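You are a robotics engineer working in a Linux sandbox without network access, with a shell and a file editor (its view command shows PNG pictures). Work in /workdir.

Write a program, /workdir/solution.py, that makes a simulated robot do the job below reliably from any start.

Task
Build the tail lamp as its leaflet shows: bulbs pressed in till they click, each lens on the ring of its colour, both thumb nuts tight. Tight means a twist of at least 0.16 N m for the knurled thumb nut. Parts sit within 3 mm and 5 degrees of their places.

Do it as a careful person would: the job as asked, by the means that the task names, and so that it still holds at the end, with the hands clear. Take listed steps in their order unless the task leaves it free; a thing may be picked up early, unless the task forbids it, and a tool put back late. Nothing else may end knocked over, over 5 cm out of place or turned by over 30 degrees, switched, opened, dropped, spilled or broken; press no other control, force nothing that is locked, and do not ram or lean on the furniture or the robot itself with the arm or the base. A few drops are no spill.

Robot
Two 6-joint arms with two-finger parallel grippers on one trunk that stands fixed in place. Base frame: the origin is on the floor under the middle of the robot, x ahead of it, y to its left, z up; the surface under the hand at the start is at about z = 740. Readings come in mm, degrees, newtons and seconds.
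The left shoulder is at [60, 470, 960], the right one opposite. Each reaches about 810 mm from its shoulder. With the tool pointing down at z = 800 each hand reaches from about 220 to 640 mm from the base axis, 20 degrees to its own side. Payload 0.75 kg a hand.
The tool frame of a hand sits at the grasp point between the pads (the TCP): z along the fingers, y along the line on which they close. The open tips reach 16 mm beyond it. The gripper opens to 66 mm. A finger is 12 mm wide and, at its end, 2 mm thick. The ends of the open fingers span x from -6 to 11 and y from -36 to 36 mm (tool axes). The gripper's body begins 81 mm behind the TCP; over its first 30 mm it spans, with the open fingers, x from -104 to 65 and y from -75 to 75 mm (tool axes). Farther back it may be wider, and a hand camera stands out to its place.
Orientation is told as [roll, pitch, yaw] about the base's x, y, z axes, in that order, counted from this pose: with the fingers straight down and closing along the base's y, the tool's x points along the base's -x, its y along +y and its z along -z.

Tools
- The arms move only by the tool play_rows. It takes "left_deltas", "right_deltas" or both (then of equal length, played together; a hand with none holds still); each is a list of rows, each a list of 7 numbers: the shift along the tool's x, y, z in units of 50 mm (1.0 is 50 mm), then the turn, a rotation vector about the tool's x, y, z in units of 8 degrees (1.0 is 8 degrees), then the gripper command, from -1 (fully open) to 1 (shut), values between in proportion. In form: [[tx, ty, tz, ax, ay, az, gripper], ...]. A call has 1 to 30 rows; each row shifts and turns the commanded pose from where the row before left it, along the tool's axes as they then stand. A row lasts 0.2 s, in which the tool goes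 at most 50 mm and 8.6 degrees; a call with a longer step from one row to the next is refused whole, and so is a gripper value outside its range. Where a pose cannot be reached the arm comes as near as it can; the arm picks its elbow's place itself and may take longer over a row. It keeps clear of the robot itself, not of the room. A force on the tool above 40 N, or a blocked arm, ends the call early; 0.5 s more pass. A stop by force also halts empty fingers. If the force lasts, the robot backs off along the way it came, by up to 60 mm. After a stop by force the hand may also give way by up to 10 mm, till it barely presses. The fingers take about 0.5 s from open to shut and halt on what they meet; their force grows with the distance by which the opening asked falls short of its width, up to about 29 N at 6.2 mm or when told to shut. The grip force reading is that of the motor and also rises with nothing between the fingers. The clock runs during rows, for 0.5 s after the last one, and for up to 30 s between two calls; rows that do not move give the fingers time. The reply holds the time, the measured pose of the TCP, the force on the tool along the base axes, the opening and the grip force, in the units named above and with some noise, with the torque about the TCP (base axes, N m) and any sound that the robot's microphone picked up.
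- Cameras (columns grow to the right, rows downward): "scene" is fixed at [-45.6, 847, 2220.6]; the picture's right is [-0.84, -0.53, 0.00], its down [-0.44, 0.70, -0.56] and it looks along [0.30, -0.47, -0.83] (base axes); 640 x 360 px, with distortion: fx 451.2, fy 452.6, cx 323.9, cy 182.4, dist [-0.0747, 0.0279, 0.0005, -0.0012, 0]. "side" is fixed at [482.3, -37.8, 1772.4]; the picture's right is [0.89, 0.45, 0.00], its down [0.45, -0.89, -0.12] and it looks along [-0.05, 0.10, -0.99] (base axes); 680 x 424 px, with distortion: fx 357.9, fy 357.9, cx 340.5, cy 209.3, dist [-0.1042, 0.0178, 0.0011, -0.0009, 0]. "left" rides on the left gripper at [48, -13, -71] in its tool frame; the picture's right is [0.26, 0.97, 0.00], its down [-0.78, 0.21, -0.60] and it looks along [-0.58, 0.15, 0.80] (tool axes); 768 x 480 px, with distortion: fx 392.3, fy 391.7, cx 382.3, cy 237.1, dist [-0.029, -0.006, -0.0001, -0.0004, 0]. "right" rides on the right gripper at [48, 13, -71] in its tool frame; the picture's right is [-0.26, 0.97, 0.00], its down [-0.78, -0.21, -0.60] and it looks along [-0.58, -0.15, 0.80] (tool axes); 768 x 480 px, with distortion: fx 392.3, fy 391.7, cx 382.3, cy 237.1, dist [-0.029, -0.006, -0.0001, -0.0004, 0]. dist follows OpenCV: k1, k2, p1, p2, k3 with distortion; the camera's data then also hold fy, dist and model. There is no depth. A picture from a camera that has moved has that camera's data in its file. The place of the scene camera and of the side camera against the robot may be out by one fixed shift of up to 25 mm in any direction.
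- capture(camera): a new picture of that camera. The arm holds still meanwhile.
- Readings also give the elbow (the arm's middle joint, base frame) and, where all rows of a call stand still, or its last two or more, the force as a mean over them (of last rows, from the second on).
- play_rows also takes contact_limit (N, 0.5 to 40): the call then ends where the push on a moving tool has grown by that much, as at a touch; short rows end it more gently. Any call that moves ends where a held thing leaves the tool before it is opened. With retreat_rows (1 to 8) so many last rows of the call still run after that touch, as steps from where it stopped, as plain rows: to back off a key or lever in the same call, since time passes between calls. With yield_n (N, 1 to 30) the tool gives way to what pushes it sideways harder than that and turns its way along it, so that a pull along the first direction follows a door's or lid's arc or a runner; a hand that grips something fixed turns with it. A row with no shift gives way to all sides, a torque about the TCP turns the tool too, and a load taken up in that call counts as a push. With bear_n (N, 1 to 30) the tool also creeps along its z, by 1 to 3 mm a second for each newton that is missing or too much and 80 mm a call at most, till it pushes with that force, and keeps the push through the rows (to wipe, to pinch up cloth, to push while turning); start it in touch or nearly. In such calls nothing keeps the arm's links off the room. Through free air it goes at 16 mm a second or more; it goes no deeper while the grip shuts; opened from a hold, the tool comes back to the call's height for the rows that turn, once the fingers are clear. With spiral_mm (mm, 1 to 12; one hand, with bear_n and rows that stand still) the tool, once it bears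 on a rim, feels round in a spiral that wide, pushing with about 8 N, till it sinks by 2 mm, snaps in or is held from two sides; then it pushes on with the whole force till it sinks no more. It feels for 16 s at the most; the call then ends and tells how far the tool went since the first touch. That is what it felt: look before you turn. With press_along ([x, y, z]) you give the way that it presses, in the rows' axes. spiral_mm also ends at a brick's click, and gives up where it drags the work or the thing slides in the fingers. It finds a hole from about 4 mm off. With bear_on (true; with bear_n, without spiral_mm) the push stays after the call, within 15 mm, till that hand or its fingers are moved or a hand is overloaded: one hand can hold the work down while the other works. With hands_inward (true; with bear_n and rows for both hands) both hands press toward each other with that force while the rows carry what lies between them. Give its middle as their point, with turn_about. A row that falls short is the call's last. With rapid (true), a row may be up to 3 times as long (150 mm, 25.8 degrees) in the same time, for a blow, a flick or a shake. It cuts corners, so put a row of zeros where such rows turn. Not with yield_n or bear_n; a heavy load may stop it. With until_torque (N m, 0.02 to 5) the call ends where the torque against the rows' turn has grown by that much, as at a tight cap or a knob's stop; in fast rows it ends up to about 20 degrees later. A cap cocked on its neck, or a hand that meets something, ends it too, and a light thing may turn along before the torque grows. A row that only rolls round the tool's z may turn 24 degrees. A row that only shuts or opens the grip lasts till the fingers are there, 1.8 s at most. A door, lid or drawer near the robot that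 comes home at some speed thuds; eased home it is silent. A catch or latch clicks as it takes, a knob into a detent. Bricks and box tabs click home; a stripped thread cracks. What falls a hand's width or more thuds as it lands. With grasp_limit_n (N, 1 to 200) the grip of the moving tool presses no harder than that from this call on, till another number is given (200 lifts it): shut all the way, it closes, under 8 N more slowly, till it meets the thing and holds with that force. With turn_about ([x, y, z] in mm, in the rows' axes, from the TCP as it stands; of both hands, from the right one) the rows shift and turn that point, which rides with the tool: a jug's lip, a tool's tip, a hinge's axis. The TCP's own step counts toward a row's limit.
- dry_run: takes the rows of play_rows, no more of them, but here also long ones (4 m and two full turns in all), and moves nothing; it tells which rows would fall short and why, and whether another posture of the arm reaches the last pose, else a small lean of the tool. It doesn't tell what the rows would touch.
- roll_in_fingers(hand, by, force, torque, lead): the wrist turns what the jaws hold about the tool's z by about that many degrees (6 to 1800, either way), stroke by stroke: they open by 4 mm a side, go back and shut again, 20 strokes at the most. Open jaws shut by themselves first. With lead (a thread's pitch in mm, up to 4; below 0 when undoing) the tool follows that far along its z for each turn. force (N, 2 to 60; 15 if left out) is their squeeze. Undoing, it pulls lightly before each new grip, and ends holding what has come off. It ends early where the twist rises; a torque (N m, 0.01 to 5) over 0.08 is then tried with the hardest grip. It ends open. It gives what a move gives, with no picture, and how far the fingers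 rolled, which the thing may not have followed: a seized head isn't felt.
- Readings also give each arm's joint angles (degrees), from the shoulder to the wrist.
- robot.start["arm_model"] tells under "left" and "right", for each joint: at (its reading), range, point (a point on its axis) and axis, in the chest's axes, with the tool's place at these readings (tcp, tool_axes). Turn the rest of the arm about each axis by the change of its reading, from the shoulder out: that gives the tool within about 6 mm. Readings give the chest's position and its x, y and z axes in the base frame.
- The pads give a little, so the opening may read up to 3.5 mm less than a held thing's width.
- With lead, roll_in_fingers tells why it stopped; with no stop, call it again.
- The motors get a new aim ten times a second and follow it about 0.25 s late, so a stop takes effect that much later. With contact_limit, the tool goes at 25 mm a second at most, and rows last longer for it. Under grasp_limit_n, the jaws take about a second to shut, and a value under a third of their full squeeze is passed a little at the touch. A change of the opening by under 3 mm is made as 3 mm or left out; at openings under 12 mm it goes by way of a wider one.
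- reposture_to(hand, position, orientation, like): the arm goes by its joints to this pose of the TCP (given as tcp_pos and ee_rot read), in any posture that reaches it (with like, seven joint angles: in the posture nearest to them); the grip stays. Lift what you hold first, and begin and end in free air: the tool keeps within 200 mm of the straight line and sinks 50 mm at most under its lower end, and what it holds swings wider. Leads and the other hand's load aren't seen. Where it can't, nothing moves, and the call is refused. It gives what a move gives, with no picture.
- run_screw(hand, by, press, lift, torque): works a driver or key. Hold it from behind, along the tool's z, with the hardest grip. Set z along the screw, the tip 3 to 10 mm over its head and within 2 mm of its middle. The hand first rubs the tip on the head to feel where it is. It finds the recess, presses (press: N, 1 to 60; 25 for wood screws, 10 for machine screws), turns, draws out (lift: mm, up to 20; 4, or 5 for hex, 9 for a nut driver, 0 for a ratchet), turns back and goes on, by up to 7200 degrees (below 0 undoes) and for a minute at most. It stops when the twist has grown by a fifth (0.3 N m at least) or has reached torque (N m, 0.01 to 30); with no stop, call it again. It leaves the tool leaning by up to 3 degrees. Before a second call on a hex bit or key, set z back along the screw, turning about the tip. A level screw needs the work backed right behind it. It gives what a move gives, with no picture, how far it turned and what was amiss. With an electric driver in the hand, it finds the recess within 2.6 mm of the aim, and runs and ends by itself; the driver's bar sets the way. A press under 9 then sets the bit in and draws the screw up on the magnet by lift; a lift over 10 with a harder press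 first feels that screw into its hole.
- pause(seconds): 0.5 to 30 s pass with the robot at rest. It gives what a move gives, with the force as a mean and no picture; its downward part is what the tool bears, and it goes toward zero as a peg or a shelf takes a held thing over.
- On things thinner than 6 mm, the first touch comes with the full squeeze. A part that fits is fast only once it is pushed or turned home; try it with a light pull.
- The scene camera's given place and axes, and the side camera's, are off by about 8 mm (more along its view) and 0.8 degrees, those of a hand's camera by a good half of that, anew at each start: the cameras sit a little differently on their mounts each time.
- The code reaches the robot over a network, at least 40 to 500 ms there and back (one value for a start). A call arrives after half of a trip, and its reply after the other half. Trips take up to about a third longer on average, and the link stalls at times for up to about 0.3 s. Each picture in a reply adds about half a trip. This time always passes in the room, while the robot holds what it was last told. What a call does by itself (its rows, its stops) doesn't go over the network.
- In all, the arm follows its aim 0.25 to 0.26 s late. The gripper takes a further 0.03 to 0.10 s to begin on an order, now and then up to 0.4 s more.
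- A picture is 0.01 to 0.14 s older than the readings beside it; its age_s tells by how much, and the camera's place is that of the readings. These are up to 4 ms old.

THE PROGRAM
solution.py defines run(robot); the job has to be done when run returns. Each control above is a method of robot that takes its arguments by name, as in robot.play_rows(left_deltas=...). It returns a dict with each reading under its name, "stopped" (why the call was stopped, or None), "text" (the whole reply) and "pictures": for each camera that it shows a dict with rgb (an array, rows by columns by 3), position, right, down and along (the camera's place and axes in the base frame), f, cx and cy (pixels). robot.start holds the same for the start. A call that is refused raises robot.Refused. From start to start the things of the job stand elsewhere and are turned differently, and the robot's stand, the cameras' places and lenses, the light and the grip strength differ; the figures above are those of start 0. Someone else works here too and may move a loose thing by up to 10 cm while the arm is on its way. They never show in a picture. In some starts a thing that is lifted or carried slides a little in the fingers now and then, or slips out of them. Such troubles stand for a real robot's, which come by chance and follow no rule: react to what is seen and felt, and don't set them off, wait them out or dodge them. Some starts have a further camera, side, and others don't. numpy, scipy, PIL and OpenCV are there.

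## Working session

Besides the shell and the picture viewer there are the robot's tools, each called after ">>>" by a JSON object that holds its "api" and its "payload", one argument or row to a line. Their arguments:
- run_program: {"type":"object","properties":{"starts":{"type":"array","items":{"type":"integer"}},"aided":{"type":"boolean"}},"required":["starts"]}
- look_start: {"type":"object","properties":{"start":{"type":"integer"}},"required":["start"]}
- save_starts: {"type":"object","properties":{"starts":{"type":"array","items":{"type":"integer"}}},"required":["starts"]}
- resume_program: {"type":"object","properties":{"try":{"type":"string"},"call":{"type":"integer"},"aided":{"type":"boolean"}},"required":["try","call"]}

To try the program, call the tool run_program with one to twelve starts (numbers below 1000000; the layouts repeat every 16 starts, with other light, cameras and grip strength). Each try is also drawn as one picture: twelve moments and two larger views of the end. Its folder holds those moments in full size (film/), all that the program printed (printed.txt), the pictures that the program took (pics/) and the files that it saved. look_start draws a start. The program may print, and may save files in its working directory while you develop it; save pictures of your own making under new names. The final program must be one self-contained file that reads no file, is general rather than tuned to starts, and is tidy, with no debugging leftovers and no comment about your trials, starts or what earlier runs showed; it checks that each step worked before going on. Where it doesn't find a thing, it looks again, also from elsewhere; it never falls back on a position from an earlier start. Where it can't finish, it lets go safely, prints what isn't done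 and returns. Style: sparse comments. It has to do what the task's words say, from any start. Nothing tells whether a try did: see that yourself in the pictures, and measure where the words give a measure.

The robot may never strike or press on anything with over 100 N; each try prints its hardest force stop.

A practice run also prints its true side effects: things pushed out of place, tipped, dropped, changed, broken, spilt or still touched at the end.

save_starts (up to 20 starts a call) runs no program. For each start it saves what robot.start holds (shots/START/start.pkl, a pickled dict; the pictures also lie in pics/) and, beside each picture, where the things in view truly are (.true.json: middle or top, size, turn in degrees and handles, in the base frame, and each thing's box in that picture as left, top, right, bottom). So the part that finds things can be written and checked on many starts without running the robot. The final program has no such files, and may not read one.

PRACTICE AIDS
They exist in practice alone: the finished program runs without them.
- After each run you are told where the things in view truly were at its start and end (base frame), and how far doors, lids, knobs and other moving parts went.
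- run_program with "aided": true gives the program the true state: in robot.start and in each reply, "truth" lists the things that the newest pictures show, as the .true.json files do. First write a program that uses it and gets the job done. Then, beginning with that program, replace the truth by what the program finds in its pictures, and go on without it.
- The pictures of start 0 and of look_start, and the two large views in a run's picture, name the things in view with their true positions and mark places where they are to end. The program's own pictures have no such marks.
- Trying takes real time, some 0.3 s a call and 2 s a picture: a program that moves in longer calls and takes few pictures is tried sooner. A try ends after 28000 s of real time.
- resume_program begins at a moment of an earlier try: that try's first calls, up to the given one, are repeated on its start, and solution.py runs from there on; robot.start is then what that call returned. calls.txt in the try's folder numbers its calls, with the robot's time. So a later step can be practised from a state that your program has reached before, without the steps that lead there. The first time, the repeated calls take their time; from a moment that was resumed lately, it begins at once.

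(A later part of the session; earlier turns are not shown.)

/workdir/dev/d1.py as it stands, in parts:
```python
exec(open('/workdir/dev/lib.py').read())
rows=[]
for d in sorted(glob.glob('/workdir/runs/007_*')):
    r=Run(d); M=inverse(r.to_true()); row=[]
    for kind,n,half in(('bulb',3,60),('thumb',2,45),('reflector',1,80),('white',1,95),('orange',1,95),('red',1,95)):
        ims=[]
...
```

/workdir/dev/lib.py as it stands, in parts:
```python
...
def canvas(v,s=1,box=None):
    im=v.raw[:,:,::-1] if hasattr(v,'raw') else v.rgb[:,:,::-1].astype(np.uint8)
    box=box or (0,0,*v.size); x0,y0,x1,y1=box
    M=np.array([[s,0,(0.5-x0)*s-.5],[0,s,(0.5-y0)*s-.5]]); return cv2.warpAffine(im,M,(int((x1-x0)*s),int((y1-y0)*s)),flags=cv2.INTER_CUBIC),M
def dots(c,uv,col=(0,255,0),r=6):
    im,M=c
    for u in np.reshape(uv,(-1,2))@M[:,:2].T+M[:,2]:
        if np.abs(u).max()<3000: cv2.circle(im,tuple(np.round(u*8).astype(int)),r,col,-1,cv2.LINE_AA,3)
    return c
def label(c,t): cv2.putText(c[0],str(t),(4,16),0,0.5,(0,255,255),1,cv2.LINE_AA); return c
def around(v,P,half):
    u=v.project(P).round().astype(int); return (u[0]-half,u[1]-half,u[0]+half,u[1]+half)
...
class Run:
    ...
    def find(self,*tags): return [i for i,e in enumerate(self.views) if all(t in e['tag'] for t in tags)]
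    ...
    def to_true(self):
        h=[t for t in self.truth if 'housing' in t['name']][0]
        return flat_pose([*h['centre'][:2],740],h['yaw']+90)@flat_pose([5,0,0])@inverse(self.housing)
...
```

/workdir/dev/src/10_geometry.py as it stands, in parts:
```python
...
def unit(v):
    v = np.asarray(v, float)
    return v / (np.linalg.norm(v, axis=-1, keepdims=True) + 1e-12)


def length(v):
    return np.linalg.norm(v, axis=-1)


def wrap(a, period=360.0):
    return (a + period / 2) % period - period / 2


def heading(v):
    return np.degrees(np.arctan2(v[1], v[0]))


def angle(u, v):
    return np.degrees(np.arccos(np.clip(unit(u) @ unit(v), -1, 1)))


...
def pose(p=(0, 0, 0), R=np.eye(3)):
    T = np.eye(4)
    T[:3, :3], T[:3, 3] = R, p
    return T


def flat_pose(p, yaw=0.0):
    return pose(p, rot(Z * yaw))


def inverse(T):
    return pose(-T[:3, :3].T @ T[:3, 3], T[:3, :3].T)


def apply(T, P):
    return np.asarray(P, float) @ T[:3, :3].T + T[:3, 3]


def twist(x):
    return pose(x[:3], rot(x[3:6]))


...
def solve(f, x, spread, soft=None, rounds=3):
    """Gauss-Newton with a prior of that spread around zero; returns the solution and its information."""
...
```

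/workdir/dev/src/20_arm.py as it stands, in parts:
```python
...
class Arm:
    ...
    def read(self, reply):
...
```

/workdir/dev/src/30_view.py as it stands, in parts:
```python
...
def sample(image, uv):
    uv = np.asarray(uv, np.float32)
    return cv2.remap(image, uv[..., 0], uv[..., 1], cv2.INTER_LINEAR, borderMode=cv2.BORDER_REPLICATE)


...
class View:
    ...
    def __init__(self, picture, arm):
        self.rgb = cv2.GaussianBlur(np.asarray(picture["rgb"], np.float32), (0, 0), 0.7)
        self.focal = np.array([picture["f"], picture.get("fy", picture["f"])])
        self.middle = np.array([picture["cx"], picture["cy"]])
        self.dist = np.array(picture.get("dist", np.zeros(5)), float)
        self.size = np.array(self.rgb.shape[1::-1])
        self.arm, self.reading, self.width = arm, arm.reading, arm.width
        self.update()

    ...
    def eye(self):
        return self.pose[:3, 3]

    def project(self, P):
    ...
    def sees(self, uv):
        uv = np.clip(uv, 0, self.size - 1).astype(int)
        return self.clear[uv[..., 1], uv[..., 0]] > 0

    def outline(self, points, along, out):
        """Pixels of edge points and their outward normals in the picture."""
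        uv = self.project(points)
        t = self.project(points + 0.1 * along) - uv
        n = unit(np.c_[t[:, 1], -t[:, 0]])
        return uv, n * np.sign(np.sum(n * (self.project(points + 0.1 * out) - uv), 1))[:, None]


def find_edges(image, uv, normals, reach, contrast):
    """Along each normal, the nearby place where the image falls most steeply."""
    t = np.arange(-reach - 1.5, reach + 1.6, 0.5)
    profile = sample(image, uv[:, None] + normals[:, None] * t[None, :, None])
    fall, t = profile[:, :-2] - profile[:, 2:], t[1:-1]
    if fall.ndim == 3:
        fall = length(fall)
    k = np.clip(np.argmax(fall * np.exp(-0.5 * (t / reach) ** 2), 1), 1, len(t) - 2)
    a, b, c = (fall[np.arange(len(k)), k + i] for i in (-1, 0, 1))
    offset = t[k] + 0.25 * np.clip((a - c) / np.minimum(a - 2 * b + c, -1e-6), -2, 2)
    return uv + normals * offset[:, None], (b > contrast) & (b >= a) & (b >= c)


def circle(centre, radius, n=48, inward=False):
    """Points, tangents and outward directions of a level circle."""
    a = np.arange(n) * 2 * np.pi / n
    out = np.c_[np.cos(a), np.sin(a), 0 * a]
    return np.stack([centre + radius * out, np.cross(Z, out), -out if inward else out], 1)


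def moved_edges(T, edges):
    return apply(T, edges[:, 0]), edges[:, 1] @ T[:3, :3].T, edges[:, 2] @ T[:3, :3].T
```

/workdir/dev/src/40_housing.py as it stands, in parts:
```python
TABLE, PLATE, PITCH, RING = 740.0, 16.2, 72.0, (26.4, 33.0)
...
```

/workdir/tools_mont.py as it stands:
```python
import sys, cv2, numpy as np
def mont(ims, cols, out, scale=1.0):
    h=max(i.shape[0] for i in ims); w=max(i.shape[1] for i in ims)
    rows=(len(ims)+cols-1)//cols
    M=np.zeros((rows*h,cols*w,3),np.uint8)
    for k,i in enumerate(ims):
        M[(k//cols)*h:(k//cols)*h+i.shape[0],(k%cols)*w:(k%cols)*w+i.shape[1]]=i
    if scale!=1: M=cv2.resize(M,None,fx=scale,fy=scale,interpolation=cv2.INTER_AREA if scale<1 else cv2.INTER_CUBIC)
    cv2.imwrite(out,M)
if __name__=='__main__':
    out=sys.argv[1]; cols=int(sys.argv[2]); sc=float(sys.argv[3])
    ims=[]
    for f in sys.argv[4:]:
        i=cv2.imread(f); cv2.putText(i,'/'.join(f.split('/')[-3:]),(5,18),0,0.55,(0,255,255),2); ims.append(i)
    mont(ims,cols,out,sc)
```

View /workdir/tmp/a.png

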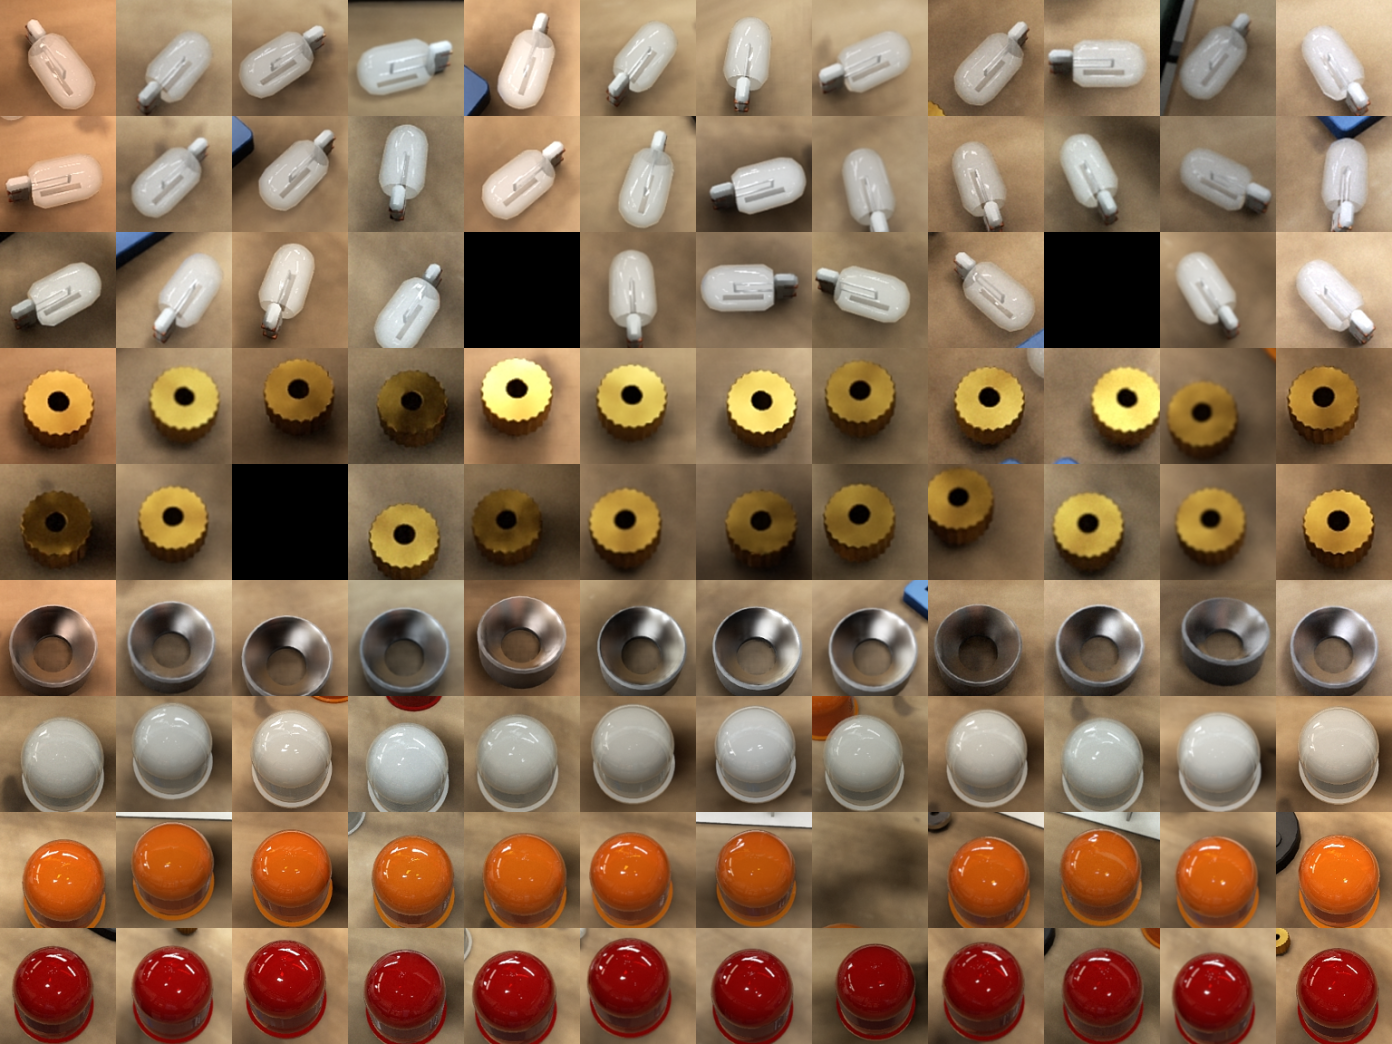

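```bash
cd /workdir && python - <<'E'
p='dev/src/30_view.py'; s=open(p).read()
s=s.replace("""        self.focal = np.array""","""        self.tones = 16 * np.sqrt(self.rgb) @ np.float32([[0.3, 1, 0.5], [0.3, 0, -1], [0.3, -1, 0.5]])
        self.focal = np.array""")
open(p,'w').write(s)
E
cat > dev/src/50_parts.py <<'E'
def lathe(*profile):
    """Corners of a solid of revolution about z, from (radius, height) pairs."""
    return np.vstack([circle([0, 0, h], r, 40)[:, 0] for r, h in profile])


class Shape:
    """A part as convex pieces, and circles (radius, height) that show on its upper side."""

    def __init__(self, radius, height, pieces, circles=()):
        self.radius, self.height, self.pieces, self.circles = radius, height, pieces, circles

    def hulls(self, view, T):
        for piece in self.pieces:
            uv = view.project(apply(T, piece)).astype(np.float32)
            order = cv2.convexHull(uv, returnPoints=False).ravel()
            yield piece[order], uv[order]

    def edges(self, view, T):
        """Points of the part that show as edges, and their outward normals in the picture."""
        hulls = list(self.hulls(view, T))
        points, normals = [], []
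        for corners, uv in hulls:
            steps = np.roll(uv, -1, 0) - uv
            ends = np.cumsum(length(steps))
            stations = np.arange(0.5, ends[-1], max(2.5, ends[-1] / 120))
            k = np.searchsorted(ends, stations)
            back = ((ends[k] - stations) / length(steps[k]))[:, None]
            at = uv[k] + (1 - back) * steps[k]
            shown = np.ones(len(k), bool)
            for _, other in hulls:
                if other is not uv:
                    shown &= [cv2.pointPolygonTest(other, (float(u), float(v)), True) < -1.5 for u, v in at]
            points.append((back * corners[k] + (1 - back) * np.roll(corners, -1, 0)[k])[shown])
            normals.append(unit(steps[k, ::-1] * [1, -1])[shown])
        for r, h in self.circles:
            ring = circle([0, 0, h], r, int(np.clip(3 * r, 24, 60)))
            uv, n = view.outline(*moved_edges(T, ring))
            inner = [cv2.pointPolygonTest(hulls[0][1], (float(u), float(v)), True) > 1.5 for u, v in uv]
            points.append(ring[inner, 0])
            normals.append(n[inner])
        return np.vstack(points), np.vstack(normals)

    def mask(self, view, T):
        mask = np.zeros(view.clear.shape, np.uint8)
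        for _, uv in self.hulls(view, T):
            cv2.fillConvexPoly(mask, np.clip(uv, -4000, 4000).round().astype(np.int32), 1)
        return mask


def fit_shape(views, shape, T, frame, spread, reaches):
    """Fits a part's pose to its edges, with that spread of errors in the frame; also returns the share of edges met."""
    x, within = np.zeros(6), inverse(frame) @ T

    def misfit(x):
        return np.concatenate([np.sum((view.project(apply(frame @ twist(x) @ within, P)) - found) * normals, 1)
                               for view, P, found, normals in edges])
    for reach in reaches:
        T, edges, expected = frame @ twist(x) @ within, [], 0
        for view in views:
            P, normals = shape.edges(view, T)
            uv = view.project(apply(T, P))
            found, ok = find_edges(view.tones, uv, normals, reach, 3.0)
            ok &= view.sees(uv)
            edges.append((view, P[ok], found[ok], normals[ok]))
            expected += view.sees(uv).sum()
        x = solve(lambda x: misfit(x) / 2, x, np.array(spread, float), max(reach / 8, 0.3), 2)[0]
    return frame @ twist(x) @ within, np.sum(np.abs(misfit(x)) < 1.0) / max(expected, 40)


E
cat > dev/d2.py <<'E'
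exec(open('/workdir/dev/lib.py').read())
def box(a,b,z0,z1,c): return np.array([[i*(a-(c if k!=0 else 0)),j*(b-(c if k!=1 else 0)),z+s*(c if k!=2 else 0)] for i in(-1,1) for j in(-1,1) for z,s in((z0,1),(z1,0)) for k in range(3)])
MODELS={'reflector':(lambda p:Shape(25,20,[lathe((p[0],0),(p[0],p[1]-0.6),(p[0]-.6,p[1]))],[(p[0]-.3,p[1]),(p[2],p[3])]),[25,20,12.8,2]),
 'thumb':(lambda p:Shape(11,15,[lathe((p[0],0),(p[0],p[1]))],[(p[0],p[1]),(p[2],p[1])]),[10.8,14.6,3]),
 'lens':(lambda p:Shape(30,50,[lathe((p[0],2),(p[0],p[1]),(p[2],38),(p[3],44),(p[4],48),(p[5],50)),lathe((p[6],0),(p[6],p[7]))]),[27,30,25.5,21,14,5,30,2]),
 'bulb':(lambda p:Shape(21,20,[lathe((p[0],10),(p[1],p[2]),(p[1],p[3]),(p[4],38),(p[5],41),(1,p[9])),box(p[6],p[7],p[8],10,1)]),[6.5,10,13.5,33,8,4,3,8,0,42])}
runs=[Run(d) for d in sorted(glob.glob('/workdir/runs/007_*'))]
ims=[]
for kind,(make,p0) in MODELS.items():
    data=[]
    for r in runs:
        M=inverse(r.to_true())
        for i,e in enumerate(r.views):
            if e['note'] and kind in e['note']:
                v=r.view(i); ts=[t for t in e['truth'] if kind in t['name']]
                if not ts: continue
                t=min(ts,key=lambda t:length(v.project(apply(M,t['centre']))-[382,130])); c=apply(M,t['centre']); c[2]=740
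                if length(v.project(c+Z*10)-[382,130])>50: continue
                Ts=[pose(c)] if kind!='bulb' else [flat_pose(c+10*Z,heading(M[:3,0])+t['yaw']+k)@pose([-21,0,0],np.stack([Y,Z,X],1)) for k in(0,90,180,270)]
                fs=[fit_shape([v],make(p0),T,pose(c),[5,5,.01,.01,.01,5 if kind=='bulb' else .01],(12,8,5,3,2)) for T in Ts]
                T,s=max(fs,key=lambda f:f[1])
                if s>0.4: data.append([v,T,s])
    p=np.array(p0,float)
    for it in range(3):
        E=[]
        for d in data:
            v=d[0]; d[1],d[2]=fit_shape([v],make(p),d[1],pose(d[1][:3,3]),[5,5,.01,.01,.01,5 if kind=='bulb' else .01],(2,2))
        # linearised parameter update by signed distance of found edges to the outline
        def res(q):
            out=[]
            for (v,T,_),f in zip(data,F):
                P,n=make(q).edges(v,T); uv=v.project(apply(T,P)); k=np.argmin(length(f[:,None]-uv),1); out.append(np.sum((uv[k]-f)*n[k],1))
            return np.concatenate(out)
        F=[]
        for v,T,_ in data:
            P,n=make(p).edges(v,T); uv=v.project(apply(T,P)); f,ok=find_edges(v.tones,uv,n,2.5,3); F.append(f[ok&v.sees(uv)])
        r0=res(p); J=np.stack([(res(p+.2*e)-r0)/.2 for e in np.eye(len(p))],1); J=np.clip(J,-4,4); w=1/(1+(r0/.6)**2)
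        p=p-1.3*np.linalg.solve(J.T@(J*w[:,None])+np.eye(len(p))*5,J.T@(w*r0))
    print(kind,len(data),p,np.percentile([d[2] for d in data],[0,10,50,90]))
    for v,T,s in data[::len(data)//5][:5]:
        P,n=make(p).edges(v,T); half={'lens':100,'reflector':85}.get(kind,55); ims.append(dots(canvas(v,150/half,around(v,apply(T,Z*make(p).height/2),half)),v.project(apply(T,P)),r=6)[0][::-1,::-1])
mont(ims,5,'tmp/a.png')
E
time python dev/d2.py
```

```text
reflector 30 [25.09 19.61 12.    4.15] [0.46 0.51 0.56 0.65]
thumb 23 [11.03 14.36  3.16] [0.5  0.54 0.61 0.67]
lens 13 [26.95 30.27 25.61 21.12 14.    5.   30.08  2.49] [0.34 0.38 0.47 0.54]
bulb 34 [ 7.83  9.99 13.81 32.99  8.23  4.26  2.66  7.98 -0.2  41.71] [0.59 0.7  0.78 0.86]
real	0m7.048s
user	0m6.848s
sys	0m0.249s
```

View /workdir/tmp/a.png

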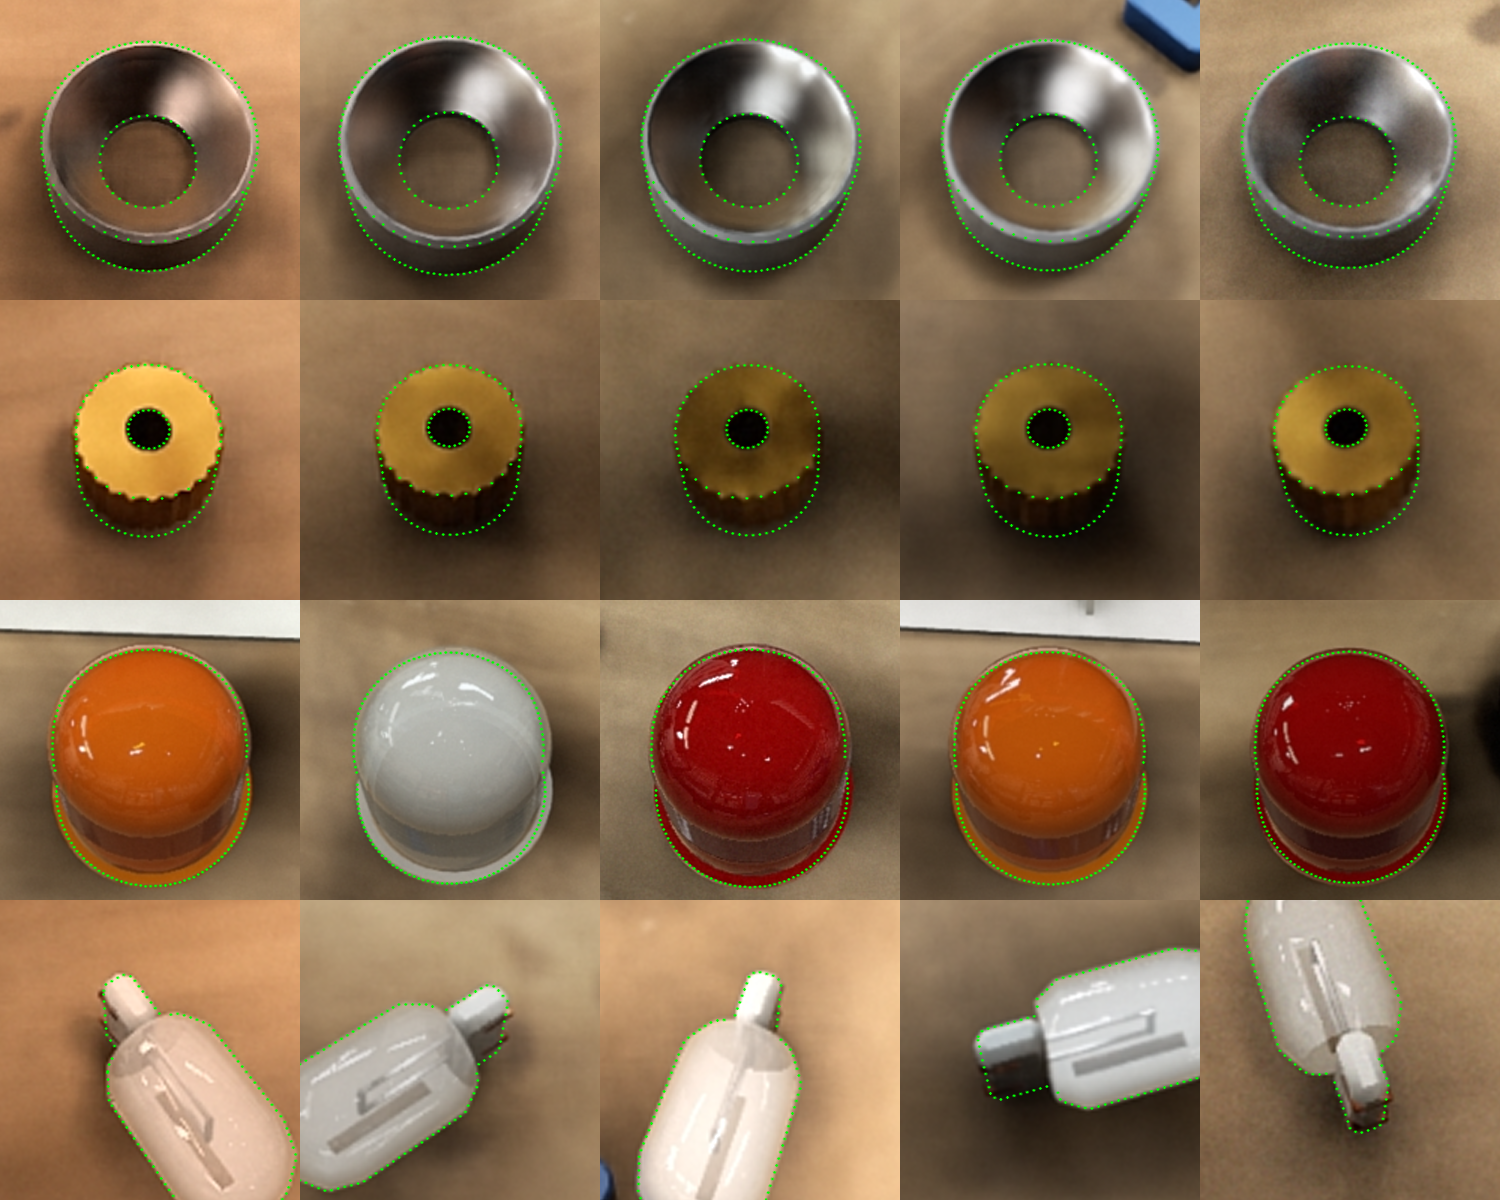

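```bash
cd /workdir && cat > dev/d3.py <<'E'
exec(open('/workdir/dev/lib.py').read())
r=Run('007_start16'); M=inverse(r.to_true()); ims=[]
S=Shape(31,50,[lathe((28,2),(28,32),(26.6,39),(22.5,45),(16,48.7),(8,50)),lathe((30.3,0),(30.3,2))])
for name in('red','white','orange'):
    t=[t for t in r.truth if name in t['name']][0]; c=apply(M,t['centre']); c[2]=740
    vs=[r.view(i,True) for i,e in enumerate(r.views) if e['side']=='right']
    vs=[v for v in vs if v.sees(v.project(c+S.pieces[0])).all() and v.sees(v.project(c+S.pieces[1])).all()]
    T,s=fit_shape(vs,S,pose(c),pose(c),[5,5,.01,.01,.01,.01],(5,3,2,1.5)); print(name,len(vs),s,T[:3,3]-c)
    vs.sort(key=lambda v:-angle(v.eye-c,Z)+length(v.eye-c)/10)
    for v in vs[:2]+vs[-1:]:
        half=int(42*392/length(v.eye-c))+5; P,n=S.edges(v,T); ims.append(dots(canvas(v,240/half,around(v,c+25*Z,half)),v.project(apply(T,P))[::2],r=6)[0][::-1,::-1])
mont(ims[:6],3,'tmp/a.png')
E
python dev/d3.py
```

```text
red 2 0.31451612903225806 [-0.85 -1.02 -0.  ]
white 4 0.4288840262582057 [ 0.06 -0.67 -0.  ]
orange 3 0.38922155688622756 [ 0.72 -0.23 -0.  ]
```

View /workdir/tmp/a.png

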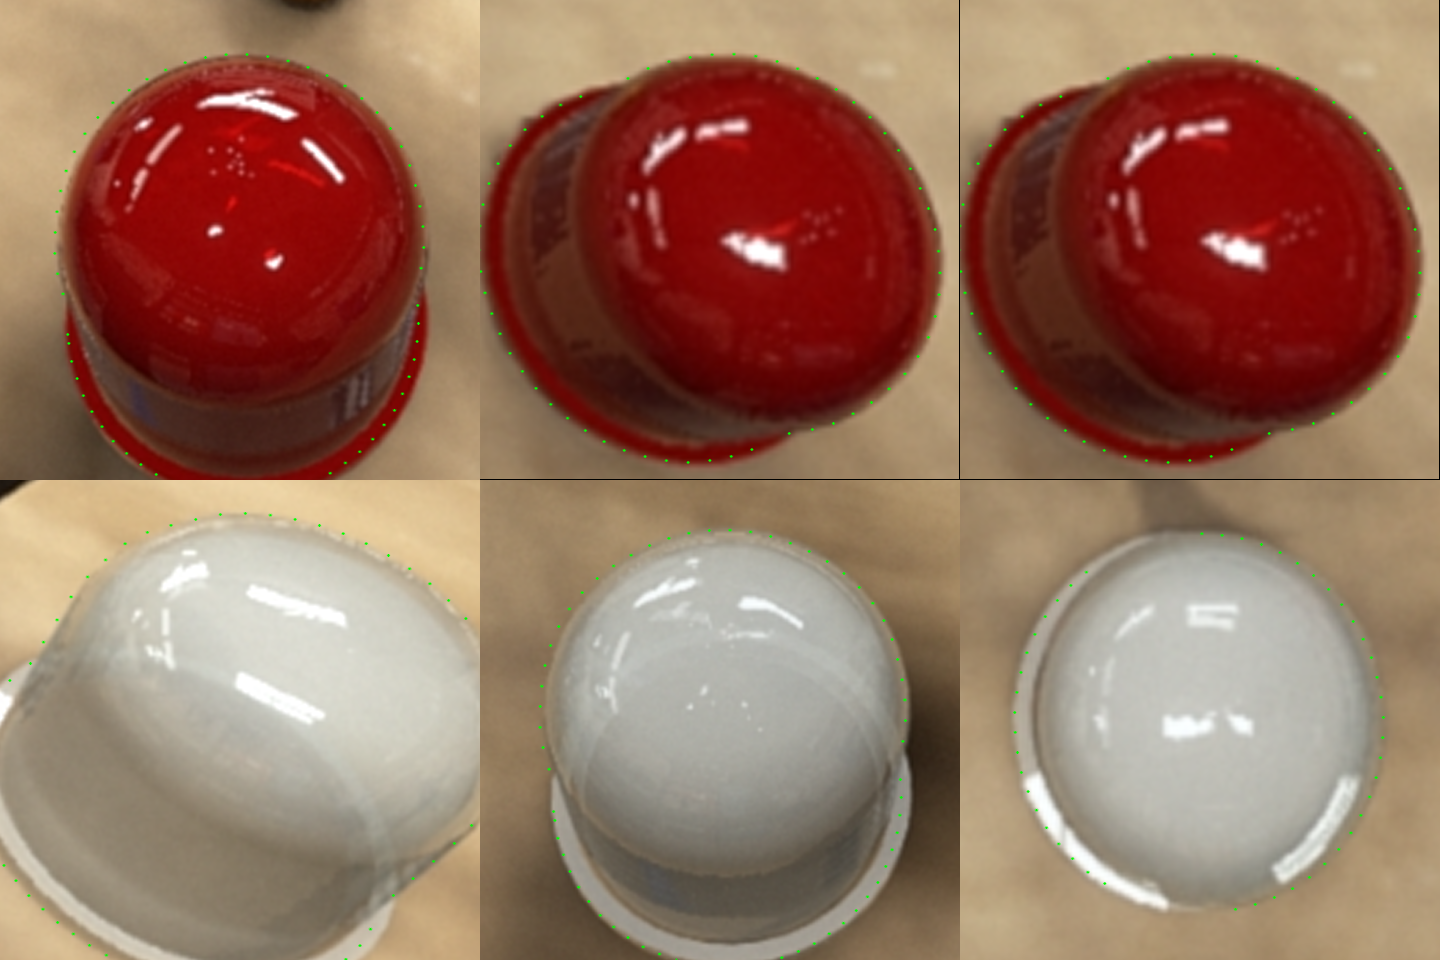

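```bash
cd /workdir && python - <<'E'
p='dev/src/50_parts.py'; s=open(p).read()
s=s.replace("np.sum(np.abs(misfit(x)) < 1.0)","np.sum(np.abs(misfit(x)) < 1.6)")
s+='''WEDGE = np.array([[i * x, j * y, z] for i in (-1, 1) for j in (-1, 1)
                  for x, y, z in ((1.8, 7, 0), (2.8, 7, 1), (1.8, 8, 1), (2.8, 7, 10), (1.8, 8, 10))])
SHAPES = {
    "reflector": Shape(25, 20, [lathe((25, 0), (25, 19.2), (24.5, 19.7))], [(24.7, 19.6), (12, 4)]),
    "bulb": Shape(21, 20, [lathe((7.8, 10), (10, 13.8), (10, 33), (8.2, 38), (4.3, 41), (1, 41.8)), WEDGE]),
    "lens": Shape(31, 50, [lathe((27.7, 2), (27.7, 32), (26.2, 39), (22, 44.7), (15.5, 48.4), (8, 49.7)),
                           lathe((30.6, 0), (30.6, 2))]),
    "nut": Shape(11, 15, [lathe((11, 0), (11, 14.5))], [(11, 14.5), (3.2, 14.5)]),
}
LYING = pose([-21, 0, 10], np.stack([Y, Z, X], 1))


class Part:
    """A loose part; its place is the pose of the middle of its footprint."""

    def __init__(self, kind, place, score=1.0, colour=None):
        self.kind, self.place, self.score, self.colour = kind, place, score, colour
        self.shape = SHAPES[kind]

    @property
    def pose(self):
        return self.place @ LYING if self.kind == "bulb" else self.place

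    @property
    def spot(self):
        return self.place[:3, 3]

    def __str__(self):
        return f"{self.colour} {self.kind}" if self.colour else self.kind


def table_grid(housing, step=2.0):
    """The part of the bench top on which loose things can lie."""
    gx, gy = np.meshgrid(np.arange(-250, 180, step), np.arange(-420, 440, step), indexing="ij")
    return apply(housing, np.stack([gx, gy, 0 * gx], -1))


def hues(view, housing):
    """Per pixel: how much redder and greener than the bench's wood it is, and how much brighter."""
    logs = np.log(view.rgb + 8) @ np.float32([[1, -0.5, 0], [0, 1, 1], [-1, -0.5, 0]])
    grid = table_grid(housing, 8)
    x, y, _ = apply(inverse(housing), grid).reshape(-1, 3).T
    uv = view.project(grid.reshape(-1, 3))
    wood = view.sees(uv) & (x > -205) & (x < 135) & (np.abs(y) < 335) & ((np.abs(y) > 165) | (x < -55))
    values = sample(logs, uv[wood][None])[0] if wood.sum() > 30 else logs[view.clear > 0]
    values = values[(values[:, 0] > 0.2) & (values[:, 0] < 1.3)]
    return logs - np.median(values, 0).astype(np.float32) if len(values) else logs


def foreign(hue):
    """0 for wood, in light or shade, and 1 for anything else."""
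    return np.clip(np.maximum(-hue[..., 0] / 0.2 - 0.35, hue[..., 0] / 0.4 - 0.6), 0, 1)


def judge(view, hue, kind, place, reaches):
    """Fits a part of that kind near a place on the table, and scores it by its edges and its colour."""
    part = Part(kind, place)
    spread = [8, 8, 0.01, 0.01, 0.01, 15 if kind == "bulb" else 0.01]
    found, edges = fit_shape([view], part.shape, part.pose, pose(part.spot), spread, reaches)
    part.place = found @ inverse(part.pose) @ place
    mask = part.shape.mask(view, found)
    width = int(3000 / length(view.eye - part.spot)) | 1
    inner = cv2.erode(mask, np.ones((3, 3), np.uint8)) & view.clear > 0
    rim = (cv2.dilate(mask, np.ones((width + 4,) * 2, np.uint8)) > cv2.dilate(mask, np.ones((5, 5), np.uint8))) & (view.clear > 0)
    shown = view.sees(view.project(apply(found, np.vstack(part.shape.pieces)))).mean()
    if inner.sum() < 30 or rim.sum() < 30 or shown < 0.7:
        part.score = 0.0
        return part
    warm, green, light = np.median(hue[inner], 0)
    if kind == "lens":
        part.colour = "white" if warm < 0 else "red" if green < -0.55 else "orange"
    likely = {"reflector": warm < 0 and np.percentile(hue[inner][:, 2], 15) < -0.2,
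              "bulb": warm < -0.1 and light > -0.2,
              "lens": warm > 0.7 or (warm < -0.1 and np.percentile(hue[inner][:, 2], 15) > -0.5),
              "nut": np.percentile(hue[inner][:, 0], 85) > 0.35 and np.percentile(hue[inner][:, 2], 4) < light - 0.4}[kind]
    filled = min(foreign(hue[inner]).mean() / (0.6 if kind == "reflector" else 0.85), 1)
    part.score = likely * edges * filled * (1 - foreign(hue[rim]).mean()) * min(1, shown + 0.1)
    part.evidence = np.array([edges, filled, foreign(hue[rim]).mean(), shown, warm, green, light, likely])
    return part


def find_parts(view, housing, near=None):
    """The loose parts that a view shows on the table, or those within 45 mm of a point."""
    hue, grid = hues(view, housing), table_grid(housing)
    uv = view.project(grid + 10 * Z)
    seen = view.sees(uv).astype(np.float32)
    marks = sample(foreign(hue), uv) * seen
    x, y, _ = np.moveaxis(apply(inverse(housing), grid), -1, 0)
    allowed = np.hypot(x, np.maximum(np.abs(y) - 113, 0)) > 50
    allowed &= length(grid - view.eye) < 1.75 * (view.eye[2] - TABLE)
    if near is not None:
        allowed &= length(grid - near) < 45
    radii = 2 * np.hypot(*np.mgrid[-25:26, -25:26])

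    def share(r0, r1):
        band = ((radii >= r0) & (radii <= r1)).astype(np.float32)
        return cv2.filter2D(marks, -1, band) / np.maximum(cv2.filter2D(seen, -1, band), 0.6 * band.sum())
    parts = []
    for kinds, blob in ((("nut", "bulb"), share(0, 11) - share(22, 28)), (("reflector", "lens"), share(12, 26) - share(38, 46))):
        peaks = (blob == cv2.dilate(blob, np.ones((15, 15), np.uint8))) & (blob > 0.4) & allowed
        for i, j in np.argwhere(peaks):
            close = marks * (length(grid - grid[i, j]) < 26)
            offsets = (grid - grid[i, j])[close > 0.5, :2]
            yaw = heading(np.linalg.eigh(np.cov(offsets.T))[1][:, 1])
            reaches = np.maximum(np.array([6, 4, 2.5, 1.2, 0.8]) * 392 / length(grid[i, j] - view.eye), 2)
            tries = []
            for kind in kinds:
                middle = grid[i, j] + 10 * Z
                middle += (view.eye - middle) * (0.48 * SHAPES[kind].height - 10) / (view.eye - middle)[2]
                if kind == "bulb":
                    middle[:2] += offsets.mean(0)
                for turn in ((yaw, yaw + 180) if kind == "bulb" else (0,)):
                    place = flat_pose([*middle[:2], TABLE], turn) @ pose([-2 * (kind == "bulb"), 0, 0])
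                    tries.append(judge(view, hue, kind, place, reaches))
            parts.append(max(tries, key=lambda part: part.score))
    return distinct([part for part in parts if part.score > 0.3])


def distinct(parts):
    """Of parts that would overlap, the best."""
    kept = []
    for part in sorted(parts, key=lambda part: -part.score):
        if all(length(part.spot - other.spot) > 0.7 * (part.shape.radius + other.shape.radius) for other in kept):
            kept.append(part)
    return kept


'''
open(p,'w').write(s)
E
cat > dev/d4.py <<'E'
exec(open('/workdir/dev/lib.py').read())
from multiprocessing import Pool
def kind(t): return next((k for k,n in(('nut','thumb'),('bulb','bulb'),('lens','lens'),('reflector','reflector')) if n in t['name']),None)
def one(d):
    r=Run(d); M=inverse(r.to_true()); out=[]; miss=[]; tt=[]; got={}
    for i,e in enumerate(r.views):
        if not('survey_views' in e['tag'] or e['note']): continue
        v=r.view(i); t0=time.time(); ps=find_parts(v,e['housing']); tt.append(time.time()-t0)
        T=[(kind(t),apply(M,t['centre']),t) for t in e['truth'] if kind(t)]
        for p in ps:
            m=[(k,c,t) for k,c,t in T if length((c-p.spot)[:2])<9 and k==p.kind and (not p.colour or p.colour in t['name'])]
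            dy=wrap(heading(p.place[:3,0])-heading(M[:3,0])-m[0][2]['yaw']) if m else 0
            out.append((r.name,i,str(p),bool(m),p.score,p.evidence,p.spot,dy,bool(e['note'])))
            if m and not e['note']: got[tuple(m[0][2]['centre'])]=max(got.get(tuple(m[0][2]['centre']),0),p.score)
        for k,c,t in T:
            if e['note']==t['name'] and length(v.project(c)-[382,130])<50 and not any(length((c-p.spot)[:2])<9 and p.kind==k for p in ps): miss.append((r.name,i,k))
    miss+=[(r.name,'survey',t['name'],t['centre']) for t in r.truth if kind(t) and tuple(t['centre']) not in got]
    return out,miss,np.mean(tt),min(got.values())
with Pool(2) as P: R=P.map(one,sorted(glob.glob('/workdir/runs/00[67]_*')))
out=sum((r[0] for r in R),[]); print('time',np.mean([r[2] for r in R]),'worst best-score',np.array([r[3] for r in R])); print('missed',sum((r[1] for r in R),[]))
for k in sorted({o[2] for o in out}):
    g=[o for o in out if o[2]==k and o[3]]; print(k,len(g),'score',np.percentile([o[4] for o in g],[0,10,50]),'close',np.percentile([o[4] for o in g if o[8]],[0,10,50]),'warm/green/light',np.min([o[5][4:7] for o in g],0),np.max([o[5][4:7] for o in g],0))
print('bulb yaw',np.unique(np.round([o[7]/10 for o in out if o[2]=='bulb' and o[3]])*10,return_counts=True))
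F=[o for o in out if not o[3]]; print(len(F),'false')
for o in sorted(F,key=lambda o:-o[4])[:12]: print(o[0],o[1],o[2],round(o[4],2),o[5],o[6].round())
pickle.dump(F,open('tmp/false.pkl','wb'))
E
time python dev/d4.py
```

```text
time 0.4418605088832832 worst best-score [0.33 0.44 0.42 0.51 0.52 0.46 0.41 0.52 0.35 0.41 0.55 0.44 0.47 0.37 0.37 0.35]
missed [('006_start1', 'survey', 'red lens', [409.0, -250.0, 765.0]), ('007_start10', 19, 'reflector'), ('007_start10', 'survey', 'knurled thumb nut', [407.0, 248.0, 747.0]), ('007_start16', 'survey', 'knurled thumb nut', [401.0, -114.0, 747.0]), ('007_start18', 21, 'reflector'), ('007_start18', 'survey', 'lamp reflector', [317.0, 224.0, 750.0]), ('007_start19', 20, 'reflector'), ('007_start19', 42, 'lens'), ('007_start19', 'survey', 'lamp reflector', [396.0, 257.0, 750.0]), ('007_start19', 'survey', 'knurled thumb nut', [289.0, -135.0, 747.0]), ('007_start21', 21, 'reflector'), ('007_start21', 24, 'nut'), ('007_start23', 20, 'reflector'), ('007_start25', 'survey', 'knurled thumb nut', [238.0, -18.0, 747.0]), ('007_start27', 25, 'nut'), ('007_start27', 'survey', 'knurled thumb nut', [228.0, -29.0, 747.0]), ('007_start29', 24, 'nut'), ('007_start29', 44, 'lens'), ('007_start29', 'survey', 'knurled thumb nut', [274.0, 78.0, 747.0]), ('007_start30', 20, 'reflector'), ('007_start30', 21, 'reflector'), ('007_start30', 22, 'bulb'), ('007_start30', 'survey', 'wedge bulb', [497.0, 407.0, 750.0]), ('007_start31', 20, 'reflector')]
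bulb 199 score [0.31 0.44 0.69] close [0.31 0.5  0.73] warm/green/light [-0.41 -0.05  0.05] [-0.25 -0.03  0.54]
nut 90 score [0.3  0.39 0.6 ] close [0.3  0.39 0.58] warm/green/light [-0.41 -0.04 -1.04] [0.95 0.26 0.47]
orange lens 45 score [0.3  0.36 0.54] close [0.35 0.36 0.41] warm/green/light [ 1.38  0.01 -0.87] [ 1.64  0.22 -0.27]
red lens 37 score [0.31 0.43 0.56] close [0.31 0.44 0.56] warm/green/light [ 1.15 -0.94 -2.29] [ 1.66 -0.6  -1.8 ]
reflector 165 score [0.3  0.38 0.51] close [0.3  0.36 0.5 ] warm/green/light [-0.3  -0.06 -1.06] [-0.04 -0.03 -0.24]
white lens 36 score [0.33 0.35 0.58] close [0.45 0.54 0.61] warm/green/light [-0.41 -0.04 -0.02] [-0.26 -0.02  0.37]
bulb yaw (array([-180., -170.,  -10.,    0.,   90.,  140.,  170.,  180.]), array([97,  5,  2,  4,  3,  1,  4, 83]))
94 false
007_start31 40 bulb 0.55 [ 0.65  1.    0.16  1.   -0.31 -0.05 -0.08  1.  ] [ 519. -177.  740.]
007_start18 15 bulb 0.52 [ 0.67  0.95  0.18  1.   -0.24 -0.04 -0.14  1.  ] [562.  99. 740.]
007_start16 40 bulb 0.51 [ 0.63  1.    0.19  1.   -0.41 -0.05  0.45  1.  ] [611. -70. 740.]
007_start18 14 bulb 0.51 [ 0.62  1.    0.18  0.97 -0.37 -0.05  0.01  1.  ] [ 533. -151.  740.]
007_start18 38 bulb 0.5 [ 0.57  1.    0.12  1.   -0.27 -0.03 -0.16  1.  ] [562. 104. 740.]
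007_start19 37 bulb 0.49 [ 0.64  1.    0.23  1.   -0.35 -0.04  0.45  1.  ] [ 555. -153.  740.]
007_start23 15 bulb 0.49 [ 0.61  1.    0.2   1.   -0.39 -0.05  0.44  1.  ] [510. 276. 740.]
006_start1 15 bulb 0.48 [ 0.55  1.    0.12  1.   -0.28 -0.04  0.04  1.  ] [574. 132. 740.]
007_start10 14 bulb 0.48 [ 0.62  1.    0.22  1.   -0.39 -0.05  0.15  1.  ] [558. -60. 740.]
007_start16 40 bulb 0.48 [ 0.55  1.    0.13  0.91 -0.31 -0.03 -0.12  1.  ] [612. 183. 740.]
007_start29 16 bulb 0.47 [ 0.57  1.    0.17  1.   -0.25 -0.03 -0.15  1.  ] [512. 230. 740.]
007_start31 14 bulb 0.47 [ 0.58  1.    0.19  1.   -0.34 -0.04  0.34  1.  ] [541.  79. 740.]
real	1m10.185s
user	2m15.390s
sys	0m0.743s
```

```bash
cd /workdir && python - <<'E'
p='dev/src/30_view.py'; s=open(p).read()
s=s.replace("""    k = np.clip(np.argmax(fall * np.exp(-0.5 * (t / reach) ** 2), 1), 1, len(t) - 2)
""","""    peaks = (fall[:, 1:-1] >= fall[:, :-2]) & (fall[:, 1:-1] >= fall[:, 2:])
    k = 1 + np.argmax(peaks * (fall * np.exp(-0.5 * (t / reach) ** 2))[:, 1:-1], 1)
""")
open(p,'w').write(s)
p='dev/src/50_parts.py'; s=open(p).read()
s=s.replace("""    filled = min(foreign(hue[inner]).mean() / (0.6 if kind == "reflector" else 0.85), 1)
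""","""    filled = min(foreign(hue[inner]).mean() / (0.35 if kind == "reflector" else 0.8), 1)
""")
s=s.replace("""    marks = sample(foreign(hue), uv) * seen
""","""    detail = cv2.morphologyEx(hue[..., 2], cv2.MORPH_GRADIENT, np.ones((3, 3), np.uint8))
    marks = sample(foreign(hue), uv) * seen
    busy = np.maximum(marks, sample(np.clip(detail / 0.12 - 0.7, 0, 1), uv) * seen)
""")
s=s.replace("cv2.filter2D(marks, -1, band)","cv2.filter2D(busy, -1, band)")
s=s.replace("(blob > 0.4)","(blob > 0.3)")
s=s.replace("close = marks * (length(grid - grid[i, j]) < 26)","close = busy * (length(grid - grid[i, j]) < 26)")
s=s.replace("np.percentile(hue[inner][:, 0], 85) > 0.35 and np.percentile(hue[inner][:, 2], 4) < light - 0.4","np.percentile(hue[inner][:, 0], 85) > 0.25 and np.percentile(hue[inner][:, 2], 4) < light - 0.3")
open(p,'w').write(s)
p='dev/d4.py'; s=open(p).read()
s=s.replace("        for p in ps:\n","        bz=[t for t in r.truth if 'bezel' in t['name']][0]; Bi=inverse(M@flat_pose(bz['centre'],bz['yaw']))\n        for p in ps:\n            q=apply(Bi,p.spot)\n            if np.hypot(q[1],max(abs(q[0])-135,0))<42: continue\n")
s=s.replace("print('missed',sum((r[1] for r in R),[]))","print('missed',sum((r[1] for r in R),[])); pickle.dump(sum((r[1] for r in R),[]),open('tmp/miss.pkl','wb'))")
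open(p,'w').write(s)
E
python dev/d4.py
```

```text
multiprocessing.pool.RemoteTraceback: 
"""
Traceback (most recent call last):
  File "/workdir/dev/d4.py", line 8, in one
    v=r.view(i); t0=time.time(); ps=find_parts(v,e['housing']); tt.append(time.time()-t0)
                                    ~~~~~~~~~~^^^^^^^^^^^^^^^^
  File "/workdir/dev/src/50_parts.py", line 185, in find_parts
    tries.append(judge(view, hue, kind, place, reaches))
                 ~~~~~^^^^^^^^^^^^^^^^^^^^^^^^^^^^^^^^^
  File "/workdir/dev/src/50_parts.py", line 128, in judge
    found, edges = fit_shape([view], part.shape, part.pose, pose(part.spot), spread, reaches)
                   ~~~~~~~~~^^^^^^^^^^^^^^^^^^^^^^^^^^^^^^^^^^^^^^^^^^^^^^^^^^^^^^^^^^^^^^^^^
  File "/workdir/dev/src/50_parts.py", line 62, in fit_shape
    found, ok = find_edges(view.tones, uv, normals, reach, 3.0)
                ~~~~~~~~~~^^^^^^^^^^^^^^^^^^^^^^^^^^^^^^^^^^^^^
  File "/workdir/dev/src/30_view.py", line 77, in find_edges
    profile = sample(image, uv[:, None] + normals[:, None] * t[None, :, None])
  File "/workdir/dev/src/30_view.py", line 8, in sample
    return cv2.remap(image, uv[..., 0], uv[..., 1], cv2.INTER_LINEAR, borderMode=cv2.BORDER_REPLICATE)
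           ~~~~~~~~~^^^^^^^^^^^^^^^^^^^^^^^^^^^^^^^^^^^^^^^^^^^^^^^^^^^^^^^^^^^^^^^^^^^^^^^^^^^^^^^^^^
cv2.error: OpenCV(4.12.0) /io/opencv/modules/imgproc/src/imgwarp.cpp:1703: error: (-215:Assertion failed) !_map1.empty() in function 'remap'

"""

The above exception was the direct cause of the following exception:

Traceback (most recent call last):
  File "/workdir/dev/d4.py", line 22, in <module>
    with Pool(2) as P: R=P.map(one,sorted(glob.glob('/workdir/runs/00[67]_*')))
                         ~~~~~^^^^^^^^^^^^^^^^^^^^^^^^^^^^^^^^^^^^^^^^^^^^^^^^^
cv2.error: OpenCV(4.12.0) /io/opencv/modules/imgproc/src/imgwarp.cpp:1703: error: (-215:Assertion failed) !_map1.empty() in function 'remap'
```

```bash
cd /workdir && python - <<'E'
p='dev/src/50_parts.py'; s=open(p).read()
s=s.replace("""            close = busy * (length(grid - grid[i, j]) < 26)
            offsets = (grid - grid[i, j])[close > 0.5, :2]
            yaw = heading(np.linalg.eigh(np.cov(offsets.T))[1][:, 1])
""","""            close = length(grid - grid[i, j]) < 26
            offsets, weights = (grid - grid[i, j])[close, :2], (marks + 0.3 * busy)[close] ** 2 + 1e-4
            yaw = heading(np.linalg.eigh(np.cov(offsets.T, aweights=weights))[1][:, 1])
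""")
s=s.replace("middle[:2] += offsets.mean(0)","middle[:2] += np.average(offsets, 0, weights)")
open(p,'w').write(s)
E
python dev/d4.py; cat > dev/d5.py <<'E'
exec(open('/workdir/dev/lib.py').read())
ims=[]
for m in pickle.load(open('tmp/miss.pkl','rb')):
    r=Run(m[0]); M=inverse(r.to_true())
    if m[1]=='survey':
        c=apply(M,m[3]); vs=[r.view(i) for i in r.find('survey_views')]; vs=[v for v in vs if v.sees(v.project(c))]; vs.sort(key=lambda v:length(v.eye-c))
        for v in vs[:2]: ims.append(label(canvas(v,2,around(v,c,60)),f'{m[0][4:]} {v.index}')[0])
        if not vs: print('unseen',m)
    else: ims.append(label(canvas(r.view(m[1]),1.2,(282,30,482,230)),f'close {m[0][4:]} {m[1]}')[0])
for o in sorted(pickle.load(open('tmp/false.pkl','rb')),key=lambda o:-o[4])[:6]:
    v=Run(o[0]).view(o[1]); ims.append(label(canvas(v,2,around(v,o[6]+8*Z,60)),f'F {o[2]} {o[4]:.2f}')[0])
mont(ims,6,'tmp/a.png')
E
python dev/d5.py
```

```text
multiprocessing.pool.RemoteTraceback: 
"""
Traceback (most recent call last):
  File "/workdir/dev/d4.py", line 8, in one
    v=r.view(i); t0=time.time(); ps=find_parts(v,e['housing']); tt.append(time.time()-t0)
                                    ~~~~~~~~~~^^^^^^^^^^^^^^^^
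  File "/workdir/dev/src/50_parts.py", line 185, in find_parts
    tries.append(judge(view, hue, kind, place, reaches))
                 ~~~~~^^^^^^^^^^^^^^^^^^^^^^^^^^^^^^^^^
  File "/workdir/dev/src/50_parts.py", line 128, in judge
    found, edges = fit_shape([view], part.shape, part.pose, pose(part.spot), spread, reaches)
                   ~~~~~~~~~^^^^^^^^^^^^^^^^^^^^^^^^^^^^^^^^^^^^^^^^^^^^^^^^^^^^^^^^^^^^^^^^^
  File "/workdir/dev/src/50_parts.py", line 62, in fit_shape
    found, ok = find_edges(view.tones, uv, normals, reach, 3.0)
                ~~~~~~~~~~^^^^^^^^^^^^^^^^^^^^^^^^^^^^^^^^^^^^^
  File "/workdir/dev/src/30_view.py", line 77, in find_edges
    profile = sample(image, uv[:, None] + normals[:, None] * t[None, :, None])
  File "/workdir/dev/src/30_view.py", line 8, in sample
    return cv2.remap(image, uv[..., 0], uv[..., 1], cv2.INTER_LINEAR, borderMode=cv2.BORDER_REPLICATE)
           ~~~~~~~~~^^^^^^^^^^^^^^^^^^^^^^^^^^^^^^^^^^^^^^^^^^^^^^^^^^^^^^^^^^^^^^^^^^^^^^^^^^^^^^^^^^
cv2.error: OpenCV(4.12.0) /io/opencv/modules/imgproc/src/imgwarp.cpp:1703: error: (-215:Assertion failed) !_map1.empty() in function 'remap'

"""

The above exception was the direct cause of the following exception:

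Traceback (most recent call last):
  File "/workdir/dev/d4.py", line 22, in <module>
    with Pool(2) as P: R=P.map(one,sorted(glob.glob('/workdir/runs/00[67]_*')))
                         ~~~~~^^^^^^^^^^^^^^^^^^^^^^^^^^^^^^^^^^^^^^^^^^^^^^^^^
cv2.error: OpenCV(4.12.0) /io/opencv/modules/imgproc/src/imgwarp.cpp:1703: error: (-215:Assertion failed) !_map1.empty() in function 'remap'

Traceback (most recent call last):
  File "/workdir/dev/d5.py", line 3, in <module>
    for m in pickle.load(open('tmp/miss.pkl','rb')):
                         ~~~~^^^^^^^^^^^^^^^^^^^^^
FileNotFoundError: [Errno 2] No such file or directory: 'tmp/miss.pkl'
```

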